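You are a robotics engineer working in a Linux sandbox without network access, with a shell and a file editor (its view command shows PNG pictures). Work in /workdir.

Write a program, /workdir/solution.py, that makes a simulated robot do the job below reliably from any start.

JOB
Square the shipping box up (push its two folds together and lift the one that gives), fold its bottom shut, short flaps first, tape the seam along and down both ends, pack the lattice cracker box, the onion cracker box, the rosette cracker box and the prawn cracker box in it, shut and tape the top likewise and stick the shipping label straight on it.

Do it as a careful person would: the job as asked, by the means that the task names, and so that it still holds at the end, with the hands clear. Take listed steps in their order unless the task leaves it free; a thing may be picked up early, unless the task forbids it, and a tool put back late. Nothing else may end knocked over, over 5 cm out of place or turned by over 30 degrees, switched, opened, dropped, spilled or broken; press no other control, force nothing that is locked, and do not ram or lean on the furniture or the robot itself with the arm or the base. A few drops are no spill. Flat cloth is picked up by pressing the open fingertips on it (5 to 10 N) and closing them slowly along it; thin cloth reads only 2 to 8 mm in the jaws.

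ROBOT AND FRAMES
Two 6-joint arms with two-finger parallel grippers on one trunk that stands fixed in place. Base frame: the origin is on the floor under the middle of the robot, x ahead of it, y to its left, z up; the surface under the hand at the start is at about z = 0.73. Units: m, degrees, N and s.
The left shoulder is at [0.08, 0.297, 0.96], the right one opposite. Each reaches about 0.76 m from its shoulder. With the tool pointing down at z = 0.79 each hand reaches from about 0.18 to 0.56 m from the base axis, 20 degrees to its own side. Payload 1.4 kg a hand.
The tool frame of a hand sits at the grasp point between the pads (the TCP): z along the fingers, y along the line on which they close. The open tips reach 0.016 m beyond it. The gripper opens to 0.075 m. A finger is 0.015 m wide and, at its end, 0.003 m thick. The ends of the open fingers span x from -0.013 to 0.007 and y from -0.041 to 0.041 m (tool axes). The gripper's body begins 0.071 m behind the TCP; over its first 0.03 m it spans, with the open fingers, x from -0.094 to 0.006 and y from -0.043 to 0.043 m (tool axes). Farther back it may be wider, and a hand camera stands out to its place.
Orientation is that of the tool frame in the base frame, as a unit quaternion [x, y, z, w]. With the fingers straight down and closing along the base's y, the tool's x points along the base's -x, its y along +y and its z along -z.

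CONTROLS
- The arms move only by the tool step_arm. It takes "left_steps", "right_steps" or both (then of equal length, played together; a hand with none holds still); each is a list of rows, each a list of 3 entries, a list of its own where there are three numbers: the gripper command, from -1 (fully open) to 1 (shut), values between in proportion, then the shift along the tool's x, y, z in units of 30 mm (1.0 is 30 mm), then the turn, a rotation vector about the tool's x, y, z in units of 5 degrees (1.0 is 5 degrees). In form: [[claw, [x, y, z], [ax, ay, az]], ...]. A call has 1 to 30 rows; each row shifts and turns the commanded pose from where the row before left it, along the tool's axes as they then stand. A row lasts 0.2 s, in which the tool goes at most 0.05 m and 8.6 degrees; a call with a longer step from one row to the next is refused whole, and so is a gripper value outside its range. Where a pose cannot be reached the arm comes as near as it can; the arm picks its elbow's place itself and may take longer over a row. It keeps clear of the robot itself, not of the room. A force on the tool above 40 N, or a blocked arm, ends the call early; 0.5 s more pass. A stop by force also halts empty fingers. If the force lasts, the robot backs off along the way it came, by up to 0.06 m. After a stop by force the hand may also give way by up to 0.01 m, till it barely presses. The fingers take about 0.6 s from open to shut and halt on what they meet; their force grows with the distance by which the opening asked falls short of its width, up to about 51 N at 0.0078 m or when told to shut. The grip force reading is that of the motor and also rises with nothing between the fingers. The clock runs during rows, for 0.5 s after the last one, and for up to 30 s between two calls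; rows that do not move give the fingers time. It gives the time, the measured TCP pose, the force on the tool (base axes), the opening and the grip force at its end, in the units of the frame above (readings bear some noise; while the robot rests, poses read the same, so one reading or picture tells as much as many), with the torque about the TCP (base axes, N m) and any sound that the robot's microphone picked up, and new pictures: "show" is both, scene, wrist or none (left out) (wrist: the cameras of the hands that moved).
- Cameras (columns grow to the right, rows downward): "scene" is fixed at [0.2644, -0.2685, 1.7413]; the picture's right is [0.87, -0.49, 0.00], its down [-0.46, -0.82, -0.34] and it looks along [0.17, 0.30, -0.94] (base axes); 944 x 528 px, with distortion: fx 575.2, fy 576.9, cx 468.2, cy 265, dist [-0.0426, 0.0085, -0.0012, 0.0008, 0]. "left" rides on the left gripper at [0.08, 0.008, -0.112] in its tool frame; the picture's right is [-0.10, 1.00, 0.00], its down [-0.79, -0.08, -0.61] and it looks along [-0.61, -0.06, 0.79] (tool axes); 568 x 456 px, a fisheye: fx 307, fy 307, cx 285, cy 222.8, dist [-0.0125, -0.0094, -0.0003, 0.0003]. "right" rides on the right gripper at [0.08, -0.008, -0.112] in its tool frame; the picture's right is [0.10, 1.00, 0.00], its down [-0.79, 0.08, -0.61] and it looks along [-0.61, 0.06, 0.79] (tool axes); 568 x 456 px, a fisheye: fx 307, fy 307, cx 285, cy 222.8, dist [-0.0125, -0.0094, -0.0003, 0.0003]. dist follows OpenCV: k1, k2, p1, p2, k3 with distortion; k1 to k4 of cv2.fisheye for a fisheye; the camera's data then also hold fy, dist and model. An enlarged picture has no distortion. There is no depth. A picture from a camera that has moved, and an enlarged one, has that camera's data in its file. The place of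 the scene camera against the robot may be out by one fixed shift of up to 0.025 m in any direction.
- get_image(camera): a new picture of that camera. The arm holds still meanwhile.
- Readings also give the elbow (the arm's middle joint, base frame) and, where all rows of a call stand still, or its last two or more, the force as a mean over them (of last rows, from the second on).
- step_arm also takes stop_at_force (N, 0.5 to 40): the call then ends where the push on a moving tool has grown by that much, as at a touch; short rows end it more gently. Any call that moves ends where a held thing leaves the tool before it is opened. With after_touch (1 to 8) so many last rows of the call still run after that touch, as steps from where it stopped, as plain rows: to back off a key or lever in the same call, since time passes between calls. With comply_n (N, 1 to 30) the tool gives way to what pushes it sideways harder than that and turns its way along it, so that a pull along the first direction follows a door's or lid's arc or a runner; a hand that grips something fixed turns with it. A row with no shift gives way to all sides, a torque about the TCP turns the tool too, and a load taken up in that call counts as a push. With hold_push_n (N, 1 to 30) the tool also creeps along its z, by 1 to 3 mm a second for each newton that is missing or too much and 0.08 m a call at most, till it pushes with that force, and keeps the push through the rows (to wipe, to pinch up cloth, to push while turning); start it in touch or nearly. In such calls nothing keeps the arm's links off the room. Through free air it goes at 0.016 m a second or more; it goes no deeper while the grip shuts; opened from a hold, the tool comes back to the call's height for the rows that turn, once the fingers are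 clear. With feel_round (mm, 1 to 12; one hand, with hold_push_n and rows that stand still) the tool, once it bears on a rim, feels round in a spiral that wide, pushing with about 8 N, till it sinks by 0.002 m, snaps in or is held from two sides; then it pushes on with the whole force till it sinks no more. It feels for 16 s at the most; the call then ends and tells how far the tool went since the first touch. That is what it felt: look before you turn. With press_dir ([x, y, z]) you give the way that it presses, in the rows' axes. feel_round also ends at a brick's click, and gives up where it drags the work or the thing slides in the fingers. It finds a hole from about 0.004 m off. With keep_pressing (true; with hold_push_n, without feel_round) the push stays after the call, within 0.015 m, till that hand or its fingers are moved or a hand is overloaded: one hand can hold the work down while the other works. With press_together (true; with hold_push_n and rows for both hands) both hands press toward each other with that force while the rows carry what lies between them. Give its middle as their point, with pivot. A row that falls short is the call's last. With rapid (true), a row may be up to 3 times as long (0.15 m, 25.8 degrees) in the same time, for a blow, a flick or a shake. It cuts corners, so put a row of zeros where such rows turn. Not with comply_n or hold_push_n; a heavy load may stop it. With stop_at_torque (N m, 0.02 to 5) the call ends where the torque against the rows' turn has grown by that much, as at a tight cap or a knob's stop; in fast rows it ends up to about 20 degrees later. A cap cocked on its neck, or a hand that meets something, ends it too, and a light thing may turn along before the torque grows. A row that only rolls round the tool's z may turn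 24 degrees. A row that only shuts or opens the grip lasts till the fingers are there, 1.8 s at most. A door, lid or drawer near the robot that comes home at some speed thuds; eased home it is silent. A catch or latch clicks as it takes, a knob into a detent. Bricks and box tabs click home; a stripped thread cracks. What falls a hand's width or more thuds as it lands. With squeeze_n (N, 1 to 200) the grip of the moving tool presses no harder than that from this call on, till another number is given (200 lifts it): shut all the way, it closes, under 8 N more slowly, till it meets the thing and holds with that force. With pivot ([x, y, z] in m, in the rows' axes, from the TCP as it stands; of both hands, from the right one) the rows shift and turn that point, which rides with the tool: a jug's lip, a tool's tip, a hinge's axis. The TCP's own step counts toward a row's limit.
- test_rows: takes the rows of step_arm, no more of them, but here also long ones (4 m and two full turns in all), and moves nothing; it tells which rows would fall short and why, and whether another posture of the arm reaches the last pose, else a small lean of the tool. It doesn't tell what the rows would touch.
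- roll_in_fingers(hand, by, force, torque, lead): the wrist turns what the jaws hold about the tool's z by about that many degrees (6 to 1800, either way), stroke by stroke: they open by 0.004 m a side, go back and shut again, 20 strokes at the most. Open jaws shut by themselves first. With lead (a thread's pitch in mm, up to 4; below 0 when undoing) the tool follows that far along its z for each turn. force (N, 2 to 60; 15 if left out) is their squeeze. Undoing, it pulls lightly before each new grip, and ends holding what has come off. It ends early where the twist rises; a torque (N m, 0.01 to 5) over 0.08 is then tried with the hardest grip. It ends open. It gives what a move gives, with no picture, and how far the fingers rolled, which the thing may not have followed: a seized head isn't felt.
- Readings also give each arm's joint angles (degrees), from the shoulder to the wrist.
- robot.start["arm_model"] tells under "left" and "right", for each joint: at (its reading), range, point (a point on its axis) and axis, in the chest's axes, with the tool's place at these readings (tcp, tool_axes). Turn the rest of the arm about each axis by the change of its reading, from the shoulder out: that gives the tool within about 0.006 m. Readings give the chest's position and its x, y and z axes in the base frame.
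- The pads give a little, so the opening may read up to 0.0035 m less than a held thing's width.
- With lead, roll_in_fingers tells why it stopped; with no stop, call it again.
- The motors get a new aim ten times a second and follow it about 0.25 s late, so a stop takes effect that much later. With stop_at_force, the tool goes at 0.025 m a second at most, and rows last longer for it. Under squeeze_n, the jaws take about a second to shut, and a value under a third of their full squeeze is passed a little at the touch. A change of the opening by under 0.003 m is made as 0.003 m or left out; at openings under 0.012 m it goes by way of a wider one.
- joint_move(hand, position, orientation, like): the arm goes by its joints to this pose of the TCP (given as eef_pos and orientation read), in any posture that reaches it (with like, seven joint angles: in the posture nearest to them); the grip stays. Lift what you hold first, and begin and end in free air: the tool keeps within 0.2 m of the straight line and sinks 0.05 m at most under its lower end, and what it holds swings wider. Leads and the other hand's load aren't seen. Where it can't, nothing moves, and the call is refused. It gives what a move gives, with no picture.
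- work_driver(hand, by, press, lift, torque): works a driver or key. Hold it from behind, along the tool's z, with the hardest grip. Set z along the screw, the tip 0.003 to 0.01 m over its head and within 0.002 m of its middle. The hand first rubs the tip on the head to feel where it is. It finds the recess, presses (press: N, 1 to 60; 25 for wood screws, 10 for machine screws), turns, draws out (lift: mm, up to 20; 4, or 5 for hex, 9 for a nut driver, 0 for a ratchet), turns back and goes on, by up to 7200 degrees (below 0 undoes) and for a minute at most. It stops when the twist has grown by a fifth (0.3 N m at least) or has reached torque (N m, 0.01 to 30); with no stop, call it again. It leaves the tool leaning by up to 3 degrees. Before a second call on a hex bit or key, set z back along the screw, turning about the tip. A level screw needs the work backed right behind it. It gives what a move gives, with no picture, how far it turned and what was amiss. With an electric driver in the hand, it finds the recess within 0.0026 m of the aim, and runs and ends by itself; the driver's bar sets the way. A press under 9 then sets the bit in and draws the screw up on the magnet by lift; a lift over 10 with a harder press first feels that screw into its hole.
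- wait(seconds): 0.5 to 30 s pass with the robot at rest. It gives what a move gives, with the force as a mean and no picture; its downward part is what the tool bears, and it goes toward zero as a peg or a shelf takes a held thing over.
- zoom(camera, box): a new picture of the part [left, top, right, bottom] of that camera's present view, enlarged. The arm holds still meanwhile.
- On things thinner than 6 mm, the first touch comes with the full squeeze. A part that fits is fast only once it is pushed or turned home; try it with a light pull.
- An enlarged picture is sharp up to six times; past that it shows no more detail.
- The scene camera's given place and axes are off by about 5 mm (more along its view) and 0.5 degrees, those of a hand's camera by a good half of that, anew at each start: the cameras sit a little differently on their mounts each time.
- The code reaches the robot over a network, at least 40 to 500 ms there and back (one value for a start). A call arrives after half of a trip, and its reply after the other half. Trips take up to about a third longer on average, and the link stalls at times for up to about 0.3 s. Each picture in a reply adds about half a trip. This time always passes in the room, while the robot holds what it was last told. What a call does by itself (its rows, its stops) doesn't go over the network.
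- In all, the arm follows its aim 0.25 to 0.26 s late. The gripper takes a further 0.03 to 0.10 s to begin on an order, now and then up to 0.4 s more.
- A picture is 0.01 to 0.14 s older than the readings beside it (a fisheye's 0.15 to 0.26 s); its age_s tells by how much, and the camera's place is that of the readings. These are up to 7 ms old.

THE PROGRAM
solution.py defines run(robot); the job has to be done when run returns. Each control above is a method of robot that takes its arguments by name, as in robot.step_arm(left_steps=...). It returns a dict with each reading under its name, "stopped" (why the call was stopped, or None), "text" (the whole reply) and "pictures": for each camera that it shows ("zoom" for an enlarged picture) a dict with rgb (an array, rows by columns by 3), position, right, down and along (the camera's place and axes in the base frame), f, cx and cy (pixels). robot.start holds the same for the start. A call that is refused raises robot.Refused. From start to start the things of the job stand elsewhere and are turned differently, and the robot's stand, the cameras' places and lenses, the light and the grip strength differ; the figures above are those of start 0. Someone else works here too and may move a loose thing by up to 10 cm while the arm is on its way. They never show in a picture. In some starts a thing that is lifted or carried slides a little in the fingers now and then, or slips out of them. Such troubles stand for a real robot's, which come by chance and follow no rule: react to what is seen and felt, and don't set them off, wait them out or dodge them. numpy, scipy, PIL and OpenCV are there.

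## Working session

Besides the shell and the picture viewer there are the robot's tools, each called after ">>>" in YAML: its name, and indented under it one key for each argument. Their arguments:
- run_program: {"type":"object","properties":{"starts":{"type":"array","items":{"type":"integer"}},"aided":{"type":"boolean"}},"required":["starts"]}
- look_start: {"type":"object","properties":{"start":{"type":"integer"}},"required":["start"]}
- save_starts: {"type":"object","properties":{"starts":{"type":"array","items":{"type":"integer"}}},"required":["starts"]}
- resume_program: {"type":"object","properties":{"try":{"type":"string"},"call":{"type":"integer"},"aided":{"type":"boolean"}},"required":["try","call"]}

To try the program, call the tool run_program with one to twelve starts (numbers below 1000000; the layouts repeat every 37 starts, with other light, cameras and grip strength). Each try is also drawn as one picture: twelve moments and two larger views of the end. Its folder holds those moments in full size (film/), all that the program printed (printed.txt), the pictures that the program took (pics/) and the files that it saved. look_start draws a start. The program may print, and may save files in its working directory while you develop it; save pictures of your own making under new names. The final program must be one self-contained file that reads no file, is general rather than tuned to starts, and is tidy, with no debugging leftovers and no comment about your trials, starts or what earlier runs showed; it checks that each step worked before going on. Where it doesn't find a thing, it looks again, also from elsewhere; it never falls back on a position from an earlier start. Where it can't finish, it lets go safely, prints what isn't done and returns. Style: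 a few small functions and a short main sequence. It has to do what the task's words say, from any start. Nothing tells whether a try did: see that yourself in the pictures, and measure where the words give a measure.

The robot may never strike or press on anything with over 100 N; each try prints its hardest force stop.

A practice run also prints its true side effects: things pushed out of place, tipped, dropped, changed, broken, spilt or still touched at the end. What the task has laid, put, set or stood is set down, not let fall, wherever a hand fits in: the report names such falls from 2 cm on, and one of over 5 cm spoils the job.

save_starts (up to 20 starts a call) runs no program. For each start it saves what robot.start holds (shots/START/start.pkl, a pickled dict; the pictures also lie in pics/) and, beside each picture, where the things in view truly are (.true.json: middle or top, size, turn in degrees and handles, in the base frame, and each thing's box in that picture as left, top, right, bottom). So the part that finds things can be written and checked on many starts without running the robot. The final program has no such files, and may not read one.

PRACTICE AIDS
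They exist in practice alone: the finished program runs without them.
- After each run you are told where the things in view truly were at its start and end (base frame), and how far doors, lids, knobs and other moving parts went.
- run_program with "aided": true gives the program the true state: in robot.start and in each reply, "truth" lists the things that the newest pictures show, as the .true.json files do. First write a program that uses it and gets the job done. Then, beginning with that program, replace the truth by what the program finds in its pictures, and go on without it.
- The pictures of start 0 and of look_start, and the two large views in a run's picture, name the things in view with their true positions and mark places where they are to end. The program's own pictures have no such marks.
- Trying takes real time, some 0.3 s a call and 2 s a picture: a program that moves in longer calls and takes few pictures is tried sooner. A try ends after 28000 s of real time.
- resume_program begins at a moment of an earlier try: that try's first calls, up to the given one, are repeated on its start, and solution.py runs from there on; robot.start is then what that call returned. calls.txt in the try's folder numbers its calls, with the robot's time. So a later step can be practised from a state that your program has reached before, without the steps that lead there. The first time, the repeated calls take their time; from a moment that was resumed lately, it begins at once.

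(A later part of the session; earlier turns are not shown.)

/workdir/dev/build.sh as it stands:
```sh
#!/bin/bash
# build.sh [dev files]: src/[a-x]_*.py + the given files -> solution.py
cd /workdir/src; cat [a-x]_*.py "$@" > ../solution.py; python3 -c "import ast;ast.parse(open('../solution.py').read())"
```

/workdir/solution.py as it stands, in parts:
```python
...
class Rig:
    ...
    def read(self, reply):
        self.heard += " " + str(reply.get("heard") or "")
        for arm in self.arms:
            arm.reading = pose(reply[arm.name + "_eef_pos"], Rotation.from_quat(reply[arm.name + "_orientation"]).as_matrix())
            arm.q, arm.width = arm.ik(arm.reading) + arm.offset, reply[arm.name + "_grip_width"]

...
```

```bash
cd /workdir && sed -n 1,520p solution.py
```

```text
"""Squares up a shipping box, closes and tapes its bottom, packs it, closes and tapes its top and labels it.

Lengths are in metres, angles in degrees, and poses are 4 x 4 matrices in the base frame. In the box's own
frames x runs along the seam, from its left end to its right end, and y points away from the robot.
"""
import copy
import itertools

import cv2
import numpy as np
from scipy.optimize import least_squares
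from scipy.spatial.transform import Rotation

X, Y, Z = EYE = np.eye(3)
TABLE = 0.73
OPEN = 0.075
RANDOM = np.random.default_rng(0)


class Trouble(Exception):
    """A step did not have the effect that it should have."""


def check(condition, complaint):
    if not condition:
        raise Trouble(complaint)


def succeeds(action, subject):
    subject.rig.stops = 0
    try:
        action(subject)
    except Exception as trouble:
        print("Trouble in %s: %s" % (action.__name__, trouble))
        return False
    return True


# ---------------------------------------------------------------- geometry

def length(v):
    return np.sqrt(np.einsum("...i,...i", v, v))


def unit(v):
    return np.asarray(v, float) / length(v)[..., None]


def grid(*axes):
    return np.stack(np.meshgrid(*axes, indexing="ij"), -1).reshape(-1, len(axes)).astype(float)


def spin(axis, angle):
    """Rotation about coordinate axis 0, 1 or 2; angle may be an array."""
    t, i, j = np.radians(angle), (axis + 1) % 3, (axis + 2) % 3
    R = np.zeros(np.shape(t) + (3, 3))
    R[..., axis, axis] = 1
    R[..., i, i] = R[..., j, j] = np.cos(t)
    R[..., j, i], R[..., i, j] = np.sin(t), -np.sin(t)
    return R


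def toward(heading):
    return spin(2, heading)[..., 0]


def heading_of(T):
    return np.degrees(np.arctan2(T[..., 1, 0], T[..., 0, 0]))


def wrapped(angle, period=360):
    return (angle + period / 2) % period - period / 2


def pose(p=(0, 0, 0), R=EYE):
    T = np.zeros(np.broadcast_shapes(np.shape(p)[:-1], np.shape(R)[:-2]) + (4, 4))
    T[..., :3, :3], T[..., :3, 3], T[..., 3, 3] = R, p, 1
    return T


def level(spot, z):
    """The level frame at height z over a spot (x, y, heading)."""
    spot = np.asarray(spot, float)
    return pose(spot * [1, 1, 0] + z * Z, spin(2, spot[..., 2]))


def spot_of(T):
    return np.array([T[0, 3], T[1, 3], heading_of(T)])


def shifted(T, d):
    return pose(T[..., :3, 3] + d, T[..., :3, :3])


def raised(T, dz):
    return shifted(T, dz * Z)


def backed(T, distance):
    return shifted(T, -distance * T[..., :3, 2])


def nudged(T, change):
    return pose(T[..., :3, 3] + change[..., 3:], Rotation.from_rotvec(change[..., :3], degrees=True).as_matrix() @ T[..., :3, :3])


def difference(A, B):
    """The change that nudges B into A."""
    turn = Rotation.from_matrix((A @ inverse(B))[..., :3, :3]).as_rotvec(degrees=True)
    return np.concatenate([turn, (A - B)[..., :3, 3]], -1)


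def apart(A, B):
    """The distance between two poses, with six degrees counting as a centimetre."""
    change = difference(A, B)
    return length(change[3:]) + length(change[:3]) / 600


def blend(A, B, share):
    return nudged(A, share * difference(B, A))


def inverse(T):
    return np.linalg.inv(T)


def place(T, P):
    """A point, or rows of points, of the frame or frames T in the base frame."""
    if np.ndim(P) == 1:
        return T[..., :3, :3] @ P + T[..., :3, 3]
    return P @ np.swapaxes(T[..., :3, :3], -1, -2) + T[..., None, :3, 3]


def frame(z, x):
    y = unit(np.cross(z, x))
    return np.array([np.cross(y, unit(z)), y, unit(z)]).T


def down(heading=0, pitch=0):
    """Fingers down, then swung by pitch toward the heading."""
    return spin(2, heading) @ spin(1, -np.asarray(pitch)) @ np.diag([-1., 1, -1])


def tip_at(p, R, x=-0.003):
    """The tool pose that has the end of the fingers, at x across their width, at p."""
    return pose(np.asarray(p) - R @ [x, 0, 0.016], R)


def goal_in(frames, goal):
    """A goal is a pose, or a pose and the force with which to push there; returns both in the base frame."""
    T, force = goal if isinstance(goal, tuple) else (goal, 0 * Z)
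    return frames @ T, frames[..., :3, :3] @ force


def block_gap(centres, radii, block):
    """Distances of spheres from a block, which is a frame and three half sizes."""
    T, half = block
    d = np.abs(T[:3, :3].T @ centres.reshape(-1, 3).T - (T[:3, 3] @ T[:3, :3])[:, None]) - half[:, None]
    return (np.sqrt((np.maximum(d, 0) ** 2).sum(0)) + np.minimum(d.max(0), 0)).reshape(centres.shape[:-1]) - radii


# ---------------------------------------------------------------- the arms

LIMITS = np.array([[-148, -88, 28.8, -88, 2, -118], [148, 118, 175, 88, 178, 118]])
STIFFNESS = np.array([80, 80, 80, 10, 10, 10])
WRIST = np.array([0.044, 0, 0.1665])
FINGER = [(0.003, 0.012, 0.004), (-0.009, 0.012, 0.004), (0.002, -0.025, 0.005), (-0.045, -0.025, 0.005),
          (0, -0.055, 0.007), (-0.07, -0.052, 0.006)]
PALM = [(x, y, -0.086, 0.016) for y in (-0.028, 0.028) for x in (-0.079, -0.044, -0.009)] + [
    (-0.044, 0, -0.122, 0.036), (-0.044, 0, -0.1665, 0.04), (0.03, 0, -0.122, 0.012), (0.085, 0, -0.118, 0.022)]
GUARD = np.array([(-0.04, 0, -0.069, 0.086), (0.085, 0, -0.127, 0.035), (-0.044, 0, -0.1665, 0.052)] + [
    sphere for s in (-1, 1) for sphere in ((0, 0.036 * s, 0, 0.033), (-0.093, 0.059 * s, -0.066, 0.022))])
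TRUNK = (pose((0, 0, 0.827)), np.array([0.144, 0.43, 0.025]))
STRAIGHT_EDGE, SLANTED_EDGE = 0.007, -0.013


class Arm:
    """One arm. Angles and poses are the true ones: what the motors read plus the offsets found by the camera."""

    def __init__(self, name, side):
        self.name, self.side = name, side
        self.axis = np.array([0.06, 0.3 * side, 0.96])
        self.offset, self.seat, self.lag, self.miss = np.zeros((4, 6))
        self.jaws = self.width = OPEN
        self.q = self.reading = self.aim = self.sent = self.camera = self.grip = self.adrift = None
        self.folded = np.array([5 if side > 0 else -65, -35, 110, 65, 90, 0.])
        self.carry(None)

    def carry(self, spheres, weight=0., centre=(0, 0, 0), tip=(0, 0, 0.016), name=None):
        """Notes what the hand holds, and the point at which it pushes on things."""
        self.holds = name
        self.held = np.zeros((0, 4)) if spheres is None else np.array(spheres)
        self.weight, self.centre, self.tip = weight, np.array(centre), np.array(tip)

    @property
    def pose(self):
        return self.fk(self.q)

    @property
    def mount(self):
        return self.camera @ nudged(pose(), self.seat)

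    def links(self, q):
        """The joints' places, their axes and the tool pose."""
        s, R, p, places, axes = self.side, EYE, self.axis, [], []
        chain = ((2, -s, (0.02, 0, 0)), (1, 1, (0, 0, 0.264)), (1, 1, (-0.06, 0, 0.245)),
                 (1, 1, (0, 0, 0.074)), (0, -s, (0, 0, 0)), (2, -s, WRIST))
        for i, (axis, sign, step) in enumerate(chain):
            R = R @ spin(axis, sign * (q[..., i] - 90 * (i == 4)))
            places.append(p + 0 * R[..., 0])
            axes.append(sign * R[..., axis])
            p = p + R @ step
        return np.stack(places, -2), np.stack(axes, -2), pose(p, R)

    def fk(self, q):
        return self.links(q)[2]

    def ik(self, T, least=0.):
        """Joint angles for a pose. Out of reach, the elbow keeps its least bend or, with none, runs on below its limit."""
        R, angle = T[..., :3, :3], lambda y, x: np.degrees(np.arctan2(y, x))
        wrist = T[..., :3, 3] - R @ WRIST - self.axis
        swing = angle(wrist[..., 1], wrist[..., 0])
        M = spin(2, -swing) @ R
        pitch = (angle(M[..., 0, 2], M[..., 2, 2]) + 45) % 360 - 45
        yaw = np.degrees(np.arcsin(np.clip(-M[..., 1, 2], -1, 1)))
        M = spin(0, -yaw) @ spin(1, -pitch) @ M
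        r = length(wrist[..., :2]) - 0.02 - 0.074 * np.sin(np.radians(pitch))
        z = wrist[..., 2] - 0.074 * np.cos(np.radians(pitch))
        a, b = 0.264, np.hypot(0.06, 0.245)
        cosine = (r * r + z * z - a * a - b * b) / (2 * a * b)
        cosine = np.minimum(cosine, np.cos(np.radians(least))) if least else cosine
        bend = np.arccos(np.clip(cosine, -1, 1))
        shoulder = angle(r, z) - angle(b * np.sin(bend), a + b * np.cos(bend))
        elbow = np.degrees(bend) + angle(0.06, 0.245)
        return np.stack([-self.side * swing, shoulder, elbow - 100 * np.maximum(cosine - 1, 0), pitch - shoulder - elbow,
                         90 - self.side * yaw, -self.side * angle(M[..., 1, 0], M[..., 0, 0])], -1)

    def margin(self, T, force=None):
        """Degrees that are left to the nearest joint limit; less for a nearly straight elbow, or if the arm is too soft for the force."""
        q = self.ik(T) if force is None else self.pushing(T, force)
        margin = np.minimum((q - self.offset - LIMITS[0]) * [1, 1, 0.6, 1, 1, 1], LIMITS[1] + self.offset - q).min(-1)
        return margin if force is None else np.minimum(margin, 400 * (0.13 - length((self.fk(q) - self.fk(self.ik(T)))[..., :3, 3])))

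    def pushing(self, T, force):
        """The aim at which the soft joints bear the load and push with this force at pose T."""
        q = self.ik(T)
        places, axes, _ = self.links(q)
        moment = sum(np.cross(place(T, point)[..., None, :] - places, np.asarray(push)[..., None, :])
                     for push, point in ((force, self.tip), (self.weight * Z, self.centre)))
        return q + np.degrees((axes * moment).sum(-1) / STIFFNESS)

    def aim_for(self, T, force):
        """The pose to ask for; one much farther from the hand would count as a blocked arm."""
        q = self.ik(T)
        give = self.pushing(T, force) + self.lag - q
        return self.fk(q + give * 0.105 / max(length(self.fk(q + give)[:3, 3] - T[:3, 3]), 0.105))

    def nearest(self, T):
        """The nearest pose within the arm's length."""
        check(self.margin(T).min() > -35, "the %s hand cannot reach far enough" % self.name)
        return self.fk(self.ik(T, 10 + self.offset[2]))

    def as_read(self, T):
        """The nearest pose within the joints' limits, as the motors count it."""
        return self.fk(np.clip(self.ik(self.nearest(T)) - self.offset, LIMITS[0] - [-1, -1, 5, -1, -1, -1], LIMITS[1] - 1))

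    def leeway(self, T, places):
        """How far the hand is from where the controller stops it, near the trunk and the upper arm."""
        centres, shoulder = place(T, GUARD[:, :3]), places[..., 1:2, :]
        upper = places[..., 2:3, :] - shoulder
        along = np.clip(((centres - shoulder) * upper).sum(-1, keepdims=True) / 0.264 ** 2, 0, 1)
        return (np.minimum(block_gap(centres, 0, TRUNK), length(centres - shoulder - along * upper) - 0.027) - GUARD[:, 3]).min(-1)

    def spheres(self, T=None, width=None, links=None):
        """Centres and radii of spheres that cover the hand, the arm and what it holds."""
        T, y = self.pose if T is None else T, (self.width if width is None else width) / 2 + 0.002
        hand = np.vstack([[(x, s * y, z, r) for s in (-1, 1) for x, z, r in FINGER], PALM])
        places, axes, _ = links or self.links(self.ik(T))
        shoulder, elbow, knuckle, wrist = (places[..., i, :] for i in (1, 2, 3, 4))
        arm = [wrist + 0.07 * self.side * axes[..., 4, :], knuckle + 0.04 * self.side * axes[..., 4, :]]
        arm += [shoulder + k * (elbow - shoulder) for k in (0.3, 0.65, 1)]
        arm += [elbow + k * (knuckle - elbow) for k in (0.25, 0.5, 0.75, 1)]
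        centres = np.concatenate([place(T, hand[:, :3]), np.stack(arm, -2), place(T, self.held[:, :3])], -2)
        return centres, np.r_[hand[:, 3], [0.034] * 2, [0.045] * 3, [0.04] * 4, self.held[:, 3]]

    def clearance(self, T, blocks, width=None, other=None, floor=TABLE):
        """The least gap between the arm and the floor, the blocks, the trunk and the other arm's spheres."""
        links = self.links(self.ik(T))
        centres, radii = self.spheres(T, width, links)
        gap = np.minimum(centres[..., 2] - radii - floor, np.where(np.arange(len(radii)) > 30, block_gap(centres, radii, TRUNK), 1))
        for block in blocks:
            gap = np.minimum(gap, block_gap(centres, radii, block))
        for centre, radius in zip(*other or ((), ())):
            gap = np.minimum(gap, length(centres - centre) - radius - radii - 0.02)
        return np.minimum(gap.min(-1), self.leeway(T, links[0]) + 0.003)

    def ease(self, frames, goal, blocks, width=0.06, floor=TABLE - 0.04, least=-10):
        """For a goal in each of the frames, the joints' margin or, if that is less, the clearance in steps of 2 mm."""
        T, force = goal_in(frames, goal)
        shape, score = T.shape[:-2], []
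        T, force = T.reshape(-1, 4, 4), np.broadcast_to(force, shape + (3,)).reshape(-1, 3)
        for i in range(0, len(T), 1000):
            part = T[i:i + 1000]
            margin = self.margin(part, force[i:i + 1000] if self.weight or force.any() else None)
            near = margin > least
            margin[near] = np.minimum(margin[near], 500 * self.clearance(part[near], blocks, width, floor=floor))
            score += list(margin)
        return np.reshape(score, shape)

    def easiest(self, within, poses, blocks, width=0.06, floor=TABLE - 0.04, cost=0.):
        """The easiest of several poses in a frame, or the first that is easy enough, and its score."""
        score = self.ease(within, poses, blocks, width, floor)
        best = (np.minimum(score, 10) - cost).argmax()
        return poses[best], score[best]

    def route(self, goal, blocks, other):
        """Poses that lead to the goal by two via points of the joints, clear of the blocks and the other arm."""
        ends = self.nearest(np.array([self.aim, goal]))
        first, last = self.ik(ends)
        width, share = max(self.width, self.jaws), np.linspace(0, 1, 13)[1:, None]
        room = self.clearance(ends, blocks, width, other) - 0.003

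        def cost(vias):
            knots = np.concatenate([np.tile(first, (len(vias), 1, 1)), vias, np.tile(last, (len(vias), 1, 1))], 1)
            T = self.fk((knots[:, :-1, None] * (1 - share) + knots[:, 1:, None] * share).reshape(len(vias), -1, 6))
            P = T[..., :3, 3]
            need = np.minimum(0.035, (room + 0.3 * length(P[:, :, None] - ends[:, :3, 3])).min(-1))
            lack = np.maximum(need - self.clearance(T, blocks, width, other), 0).max(1)
            way = length(np.diff(P, axis=1)).sum(1) + np.abs(np.diff(knots, axis=1)).max(-1).sum(1) / 400
            return 100 * lack + way, lack

        vias, spare = np.array([[first + (last - first) * k / 3 for k in (1, 2)]]), np.array([6, 6, 6, 6, 22, 6])
        costs, lack = cost(vias)
        for count, spread in enumerate((30, 30, 15, 15, 8, 40, 20, 10)):
            if lack[costs.argmin()] < (0.004 if count > 4 else 1e-6 if count == 0 else -1):
                break
            noise = RANDOM.normal(size=(60, 2, 6)) * spread * [0.6, 0.7, 0.7, 1, 1, 1] * (np.arange(60) > 0)[:, None, None]
            vias = np.clip(vias[[costs.argmin()]] + noise, LIMITS[0] + self.offset + spare, LIMITS[1] + self.offset - spare)
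            costs, lack = cost(vias)
        knots = [first, *vias[costs.argmin()], last]
        return [self.fk(q) for a, b in zip(knots, knots[1:]) for q in np.linspace(a, b, max(5, int(np.abs(b - a).max() / 8)))[1:]]


def stepped(ways, speed, turn):
    """Cuts the arms' ways into equal numbers of steps; the first pose of a way is where it begins."""
    steps = {arm: [] for arm in ways}
    for i in range(max(map(len, ways.values())) - 1):
        legs = {arm: (way + way[-1:] * (i + 1))[i:i + 2] for arm, way in ways.items()}
        changes = [difference(*leg) for leg in legs.values()]
        count = int(np.ceil(max(max(length(d[:3]) / turn, length(d[3:]) / speed, 1e-3) for d in changes)))
        for arm, leg in legs.items():
            steps[arm] += [blend(*leg, (k + 1) / count) for k in range(count)]
    return steps


class Rig:
    """Moves the two arms."""

    def __init__(self, robot):
        self.robot, self.heard, self.stops = robot, "", 0
        self.left, self.right = self.arms = Arm("left", 1), Arm("right", -1)
        self.read(robot.start)
        for arm in self.arms:
            arm.aim = arm.sent = arm.pose
            arm.camera = inverse(arm.pose) @ camera_pose(robot.start["pictures"][arm.name])

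    def other(self, arm):
        return self.left if arm is self.right else self.right

    def read(self, reply):
        self.heard += " " + str(reply.get("heard") or "")
        for arm in self.arms:
            arm.reading = pose(reply[arm.name + "_eef_pos"], Rotation.from_quat(reply[arm.name + "_orientation"]).as_matrix())
            arm.q, arm.width = arm.ik(arm.reading) + arm.offset, reply[arm.name + "_grip_width"]

    def play(self, ways, speed=0.03, turn=6, hold=0, **options):
        """Takes the arms' aims through the poses of their ways, together; a stop by force ends that."""
        aims = stepped({arm: [arm.aim] + way for arm, way in ways.items()}, speed, turn)
        ways = {arm: list(arm.as_read(np.array(way + way[-1:] * hold))) for arm, way in aims.items()}
        while any(ways.values()):
            ways = stepped({arm: [arm.sent] + way for arm, way in ways.items()}, 0.049, 8.5)
            for arm in ways:
                arm.aim = aims[arm][-1]
            stopped, done = self.send({arm: way[:30] for arm, way in ways.items()}, options), 30
            if stopped and "left the tool" not in stopped:
                self.stops += 1
                check(self.stops < 16, "the arms keep running into things")
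                break
            if stopped:
                done = 1 + np.argmin(sum(length(np.array(way[:30])[:, :3, 3] - arm.sent[:3, 3]) for arm, way in ways.items()))
            ways = {arm: way[done:] for arm, way in ways.items()}
        for arm in self.arms:
            if arm not in aims and arm.adrift and apart(arm.sent, arm.as_read(arm.aim)) > 0.02:
                self.play({arm: [arm.aim]})

    def send(self, ways, options):
        """One call of step_arm; returns why it was stopped, if it was. A stop sets both arms' commands to where they are."""
        steps = {}
        for arm, way in ways.items():
            D = inverse(np.array([arm.sent] + way[:-1])) @ way
            turns = Rotation.from_matrix(D[:, :3, :3]).as_rotvec(degrees=True)
            steps[arm.name + "_steps"] = [[1 - 2 * arm.jaws / OPEN, list(d / 0.03), list(w / 5)] for d, w in zip(D[:, :3, 3], turns)]
        try:
            reply = self.robot.step_arm(**steps, **options)
        except self.robot.Refused as refusal:
            raise Trouble("a move was refused: %s" % refusal)
        self.read(reply)
        for arm in self.arms:
            arm.sent = ways.get(arm, [arm.sent])[-1]
            if reply["stopped"] or arm.name + " hand out of reach" in reply["text"]:
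                arm.sent, arm.adrift, arm.lag = arm.reading, True, np.zeros(6)
                arm.aim = arm.pose if arm in ways else arm.aim
        return reply["stopped"]

    def go(self, goals, within=pose(), learn=0., slack=0.04, touching=(), **options):
        """Moves through one goal or a list of goals for each arm, and returns the larger miss.

        With learn, that share of the last miss is added to the aim, up to slack, to make up for the joints'
        friction. For an arm that is touching a surface, the miss along its push is left out of that.
        """
        ways, last = {}, {}
        for arm, way in goals.items():
            way = [goal_in(within, goal) for goal in (way if isinstance(way, list) else [way])]
            way = [(arm.nearest(T), force) for T, force in way]
            arm.lag = arm.lag + learn * arm.miss if learn else np.zeros(6)
            T, force = way[-1]
            aim = arm.fk(arm.ik(T) + arm.lag)
            if arm in touching:
                aim = shifted(aim, (place(T, arm.tip) - place(aim, arm.tip)) @ unit(force) * unit(force))
            share = slack / max(length(aim[:3, 3] - T[:3, 3]), slack)
            arm.lag = np.clip(share * (arm.ik(aim) - arm.ik(T)), -15, 15)
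            ways[arm], last[arm] = [arm.aim_for(*goal) for goal in way], way[-1]
        self.play(ways, **options)
        errors = []
        for arm, (T, force) in last.items():
            error = place(T, arm.tip) - place(arm.pose, arm.tip)
            if arm in touching:
                depth = error @ unit(force) * unit(force)
                T, error = shifted(T, -depth), error - depth
            arm.miss = arm.ik(T) - arm.q
            errors.append(length(error))
        return max(errors)

    def settle(self, goals, within=pose(), tries=2, tolerance=0.005, learn=1., speed=0.012, blocked=1., **options):
        """Goes to the goals and corrects the aim until the hands are there, unless they miss by so much that they are blocked."""
        for _ in range(tries):
            error = self.go(goals, within, learn, speed=speed, **options)
            if not tolerance < error < blocked:
                break
        return error

    def grip(self, arm, width, rows=3, **options):
        arm.jaws = width
        self.play({arm: [arm.aim]}, hold=rows, **options)

    def transit(self, arm, goal, blocks, width=None, speed=0.04):
        """Goes to a pose in free air by a way that keeps clear of things."""
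        arm.jaws = arm.jaws if width is None else width
        for attempt in range(3):
            if attempt == 2 and not arm.holds:
                self.jump(arm, arm.fk(arm.folded))
            elif attempt or arm.adrift:
                self.jump(arm, arm.aim_for(arm.pose, 0 * Z))
            self.go({arm: arm.route(goal, blocks, self.other(arm).spheres())}, speed=speed, turn=speed * 180)
            if apart(arm.reading, arm.as_read(goal)) < 0.06:
                return
        raise Trouble("the %s hand did not get to where it was sent" % arm.name)

    def jump(self, arm, T):
        """Moves an arm by its joints: out of a posture in which it is stuck, or on the spot to have its command known again."""
        sent = arm.as_read(T)
        try:
            self.read(self.robot.joint_move(hand=arm.name, position=list(sent[:3, 3]), like=list(np.insert(arm.ik(sent), 2, 0)),
                                            orientation=list(Rotation.from_matrix(sent[:3, :3]).as_quat())))
            arm.sent, arm.aim, arm.adrift = sent, T, False
        except self.robot.Refused as refusal:
            print("A move was refused:", refusal)

# ---------------------------------------------------------------- seeing
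# A model is an array of faces, each (middle, half side, half side), and the colour that each face has.

def ramp(v, zero, one):
    return np.clip((v - zero) / (one - zero), 0, 1)


COLOURS = dict(  # of a = ln(red / green), b = ln(green / blue) and v = ln(brightness), each less the table's
    card=lambda a, b, v: ramp(a + 0.5 * b, 0.1, 0.2) * ramp(b, -0.02, 0.06),
    table=lambda a, b, v: ramp(abs(a), 0.12, 0.08) * ramp(b - a, -0.035, -0.01) * ramp(b, 0.25, 0.15) * ramp(v, -0.9, -0.6),
    beyond=lambda a, b, v: 1 - COLOURS["table"](a, b, v),
    paper=lambda a, b, v: ramp(b - a, -0.04, -0.07) * ramp(abs(a + 0.035), 0.085, 0.05) * ramp(v, -0.8, -0.6),
    label=lambda a, b, v: COLOURS["paper"](a, b, v) * ramp(v, -0.55, -0.35),
    feeder=lambda a, b, v: np.maximum(COLOURS["dark"](a, b, v), COLOURS["paper"](a, b, 0) * ramp(v, -0.35, -0.55)),
    band=lambda a, b, v: ramp(b - a, -0.03, -0.07) * ramp(abs(a - 0.11), 0.24, 0.17) * ramp(abs(b), 0.16, 0.09) * ramp(v, -1, -0.7),
    lattice=lambda a, b, v: ramp(a, 0.28, 0.42) * ramp(b - 0.3 * a, 0, 0.1),
    onion=lambda a, b, v: ramp(b - a, 0.15, 0.35) * ramp(a, -0.04, -0.14),
    rosette=lambda a, b, v: ramp(a - b, 0.25, 0.45) * ramp(b + 0.25 * a, 0, -0.07),
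    prawn=lambda a, b, v: ramp(-a - b, 0.32, 0.52) * ramp(b, -0.1, -0.25),
    red=lambda a, b, v: ramp(a - np.maximum(1.5 * b, -2 * b), 0.2, 0.4),
    roll=lambda a, b, v: ramp(a + b, 0.35, 0.55) * ramp(b - 0.5 * a, 0, 0.1),
    dark=lambda a, b, v: ramp(v, -0.7, -1) * ramp(np.hypot(a, b), 0.3, 0.22))


def camera_pose(picture):
    u, _, v = np.linalg.svd(np.array([picture["right"], picture["down"], picture["along"]]).T)
    return pose(picture["position"], u @ v)


class View:
    """A picture, its camera's pose, how uncertain that is, and which pixels the robot leaves free."""

    def __init__(self, picture, T, spread, tone=0.):
        self.picture, self.T, self.spread = picture, T, np.repeat(spread, 3)
        logs = np.log(cv2.GaussianBlur(picture["rgb"].astype(np.float32), (0, 0), 1.1) + 4)
        self.tones = np.stack([logs[..., 0] - logs[..., 1], logs[..., 1] - logs[..., 2], logs.mean(-1)], -1) - np.float32(tone)
        self.size = np.array(logs.shape[1::-1])
        self.free = np.ones(logs.shape[:2], np.float32)

    def pixels(self, P):
        """Where points, given in the camera's frame, show in the picture."""
        p = self.picture
```

```bash
cd /workdir && grep -n "#" solution.py | grep -v "^.*# ---" | head -40; grep -n -i "trial\|start [0-9]\|earlier\|seen so\|debug\|practice\|run [0-9]" solution.py; grep -n "print(" solution.py; python3 -m pyflakes solution.py 2>&1 | head; sed -n '/^def recover/,$p' solution.py | head -120
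```

```text
480:# A model is an array of faces, each (middle, half side, half side), and the colour that each face has.
486:COLOURS = dict(  # of a = ln(red / green), b = ln(green / blue) and v = ln(brightness), each less the table's
800:THINGS = dict(  # model, height of its frame, and the middle and half sizes of the room that it takes
1058:# Side 1 is the left hand and the left end of the box, side -1 the right.
1544:            _, share, box = max(tried, key=lambda trial: trial[0])
34:        print("Trouble in %s: %s" % (action.__name__, trouble))
477:            print("A move was refused:", refusal)
2414:        print("Not done:", ", ".join(step.__name__.replace("_", " ") for step in undone))
python3.13: No module named pyflakes
def recover(box):
    """Frees both hands, and looks at the box and at what has been dropped."""
    scene, rig = box.scene, box.rig
    for arm in rig.arms:
        if arm.holds:
            rig.go({arm: [arm.pose, raised(arm.pose, 0.05)]}, speed=0.015)
        else:
            box.leave(arm)
    for arm in rig.arms:
        if arm.holds in LOOSE:
            put(scene, arm, arm.holds, scene.aside[arm.holds])
        scene.watch(arm, box.T, None if arm.holds else OPEN)
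    box.locate()
    for name in LOOSE:
        if name not in scene.at and name not in box.packed:
            scene.seek(name)


CLOSING = (fold_short_flaps, fold_long_flaps, tape_seam)
STEPS = (make_room, unfold, stand_up, *CLOSING, turn_over, pack, *CLOSING, take_label, stick_label, tidy_up, check_label)


def due(box, number):
    """The number of the step to go on with, by the look of the box, after this one has failed."""
    if STEPS[number] not in (unfold, stand_up, *CLOSING):
        return number - (STEPS[number] is pack)
    if box.lying:
        return STEPS.index(unfold if box.shear < 12 else stand_up)
    first = STEPS.index(fold_short_flaps, 0 if box.empty else STEPS.index(pack))
    return first + int(box.upper[[LEFT, RIGHT]].min() > 78 and box.shear > 75)


def work(box, number=0):
    """Does the steps from this one on, and returns those that are left undone."""
    setbacks = 0
    while number < len(STEPS) and setbacks < 8:
        if succeeds(STEPS[number], box):
            number += 1
        elif any(succeeds(recover, box) for _ in range(3)):
            number, setbacks = due(box, number), setbacks + 1
        else:
            break
    return STEPS[number:]


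def run(robot):
    scene, undone = Scene(Rig(robot)), STEPS
    if any(succeeds(Scene.survey, scene) for _ in range(2)):
        undone = work(Box(scene, scene.at.pop("flat") @ LYING, 2))
    if undone:
        print("Not done:", ", ".join(step.__name__.replace("_", " ") for step in undone))
```

```bash
cd /workdir && sed -i 's/key=lambda trial: trial\[0\]/key=lambda entry: entry[0]/' src/*.py && dev/build.sh && grep -n "lambda entry" solution.py && python3 -c "import ast;ast.parse(open('solution.py').read())" && md5sum solution.py && cp solution.py /tmp/final_A.py && cp -r src /tmp/src_ctx27
```

```text
1544:            _, share, box = max(tried, key=lambda entry: entry[0])
5807c9e5538cfee7794d546784022eb1  solution.py
```

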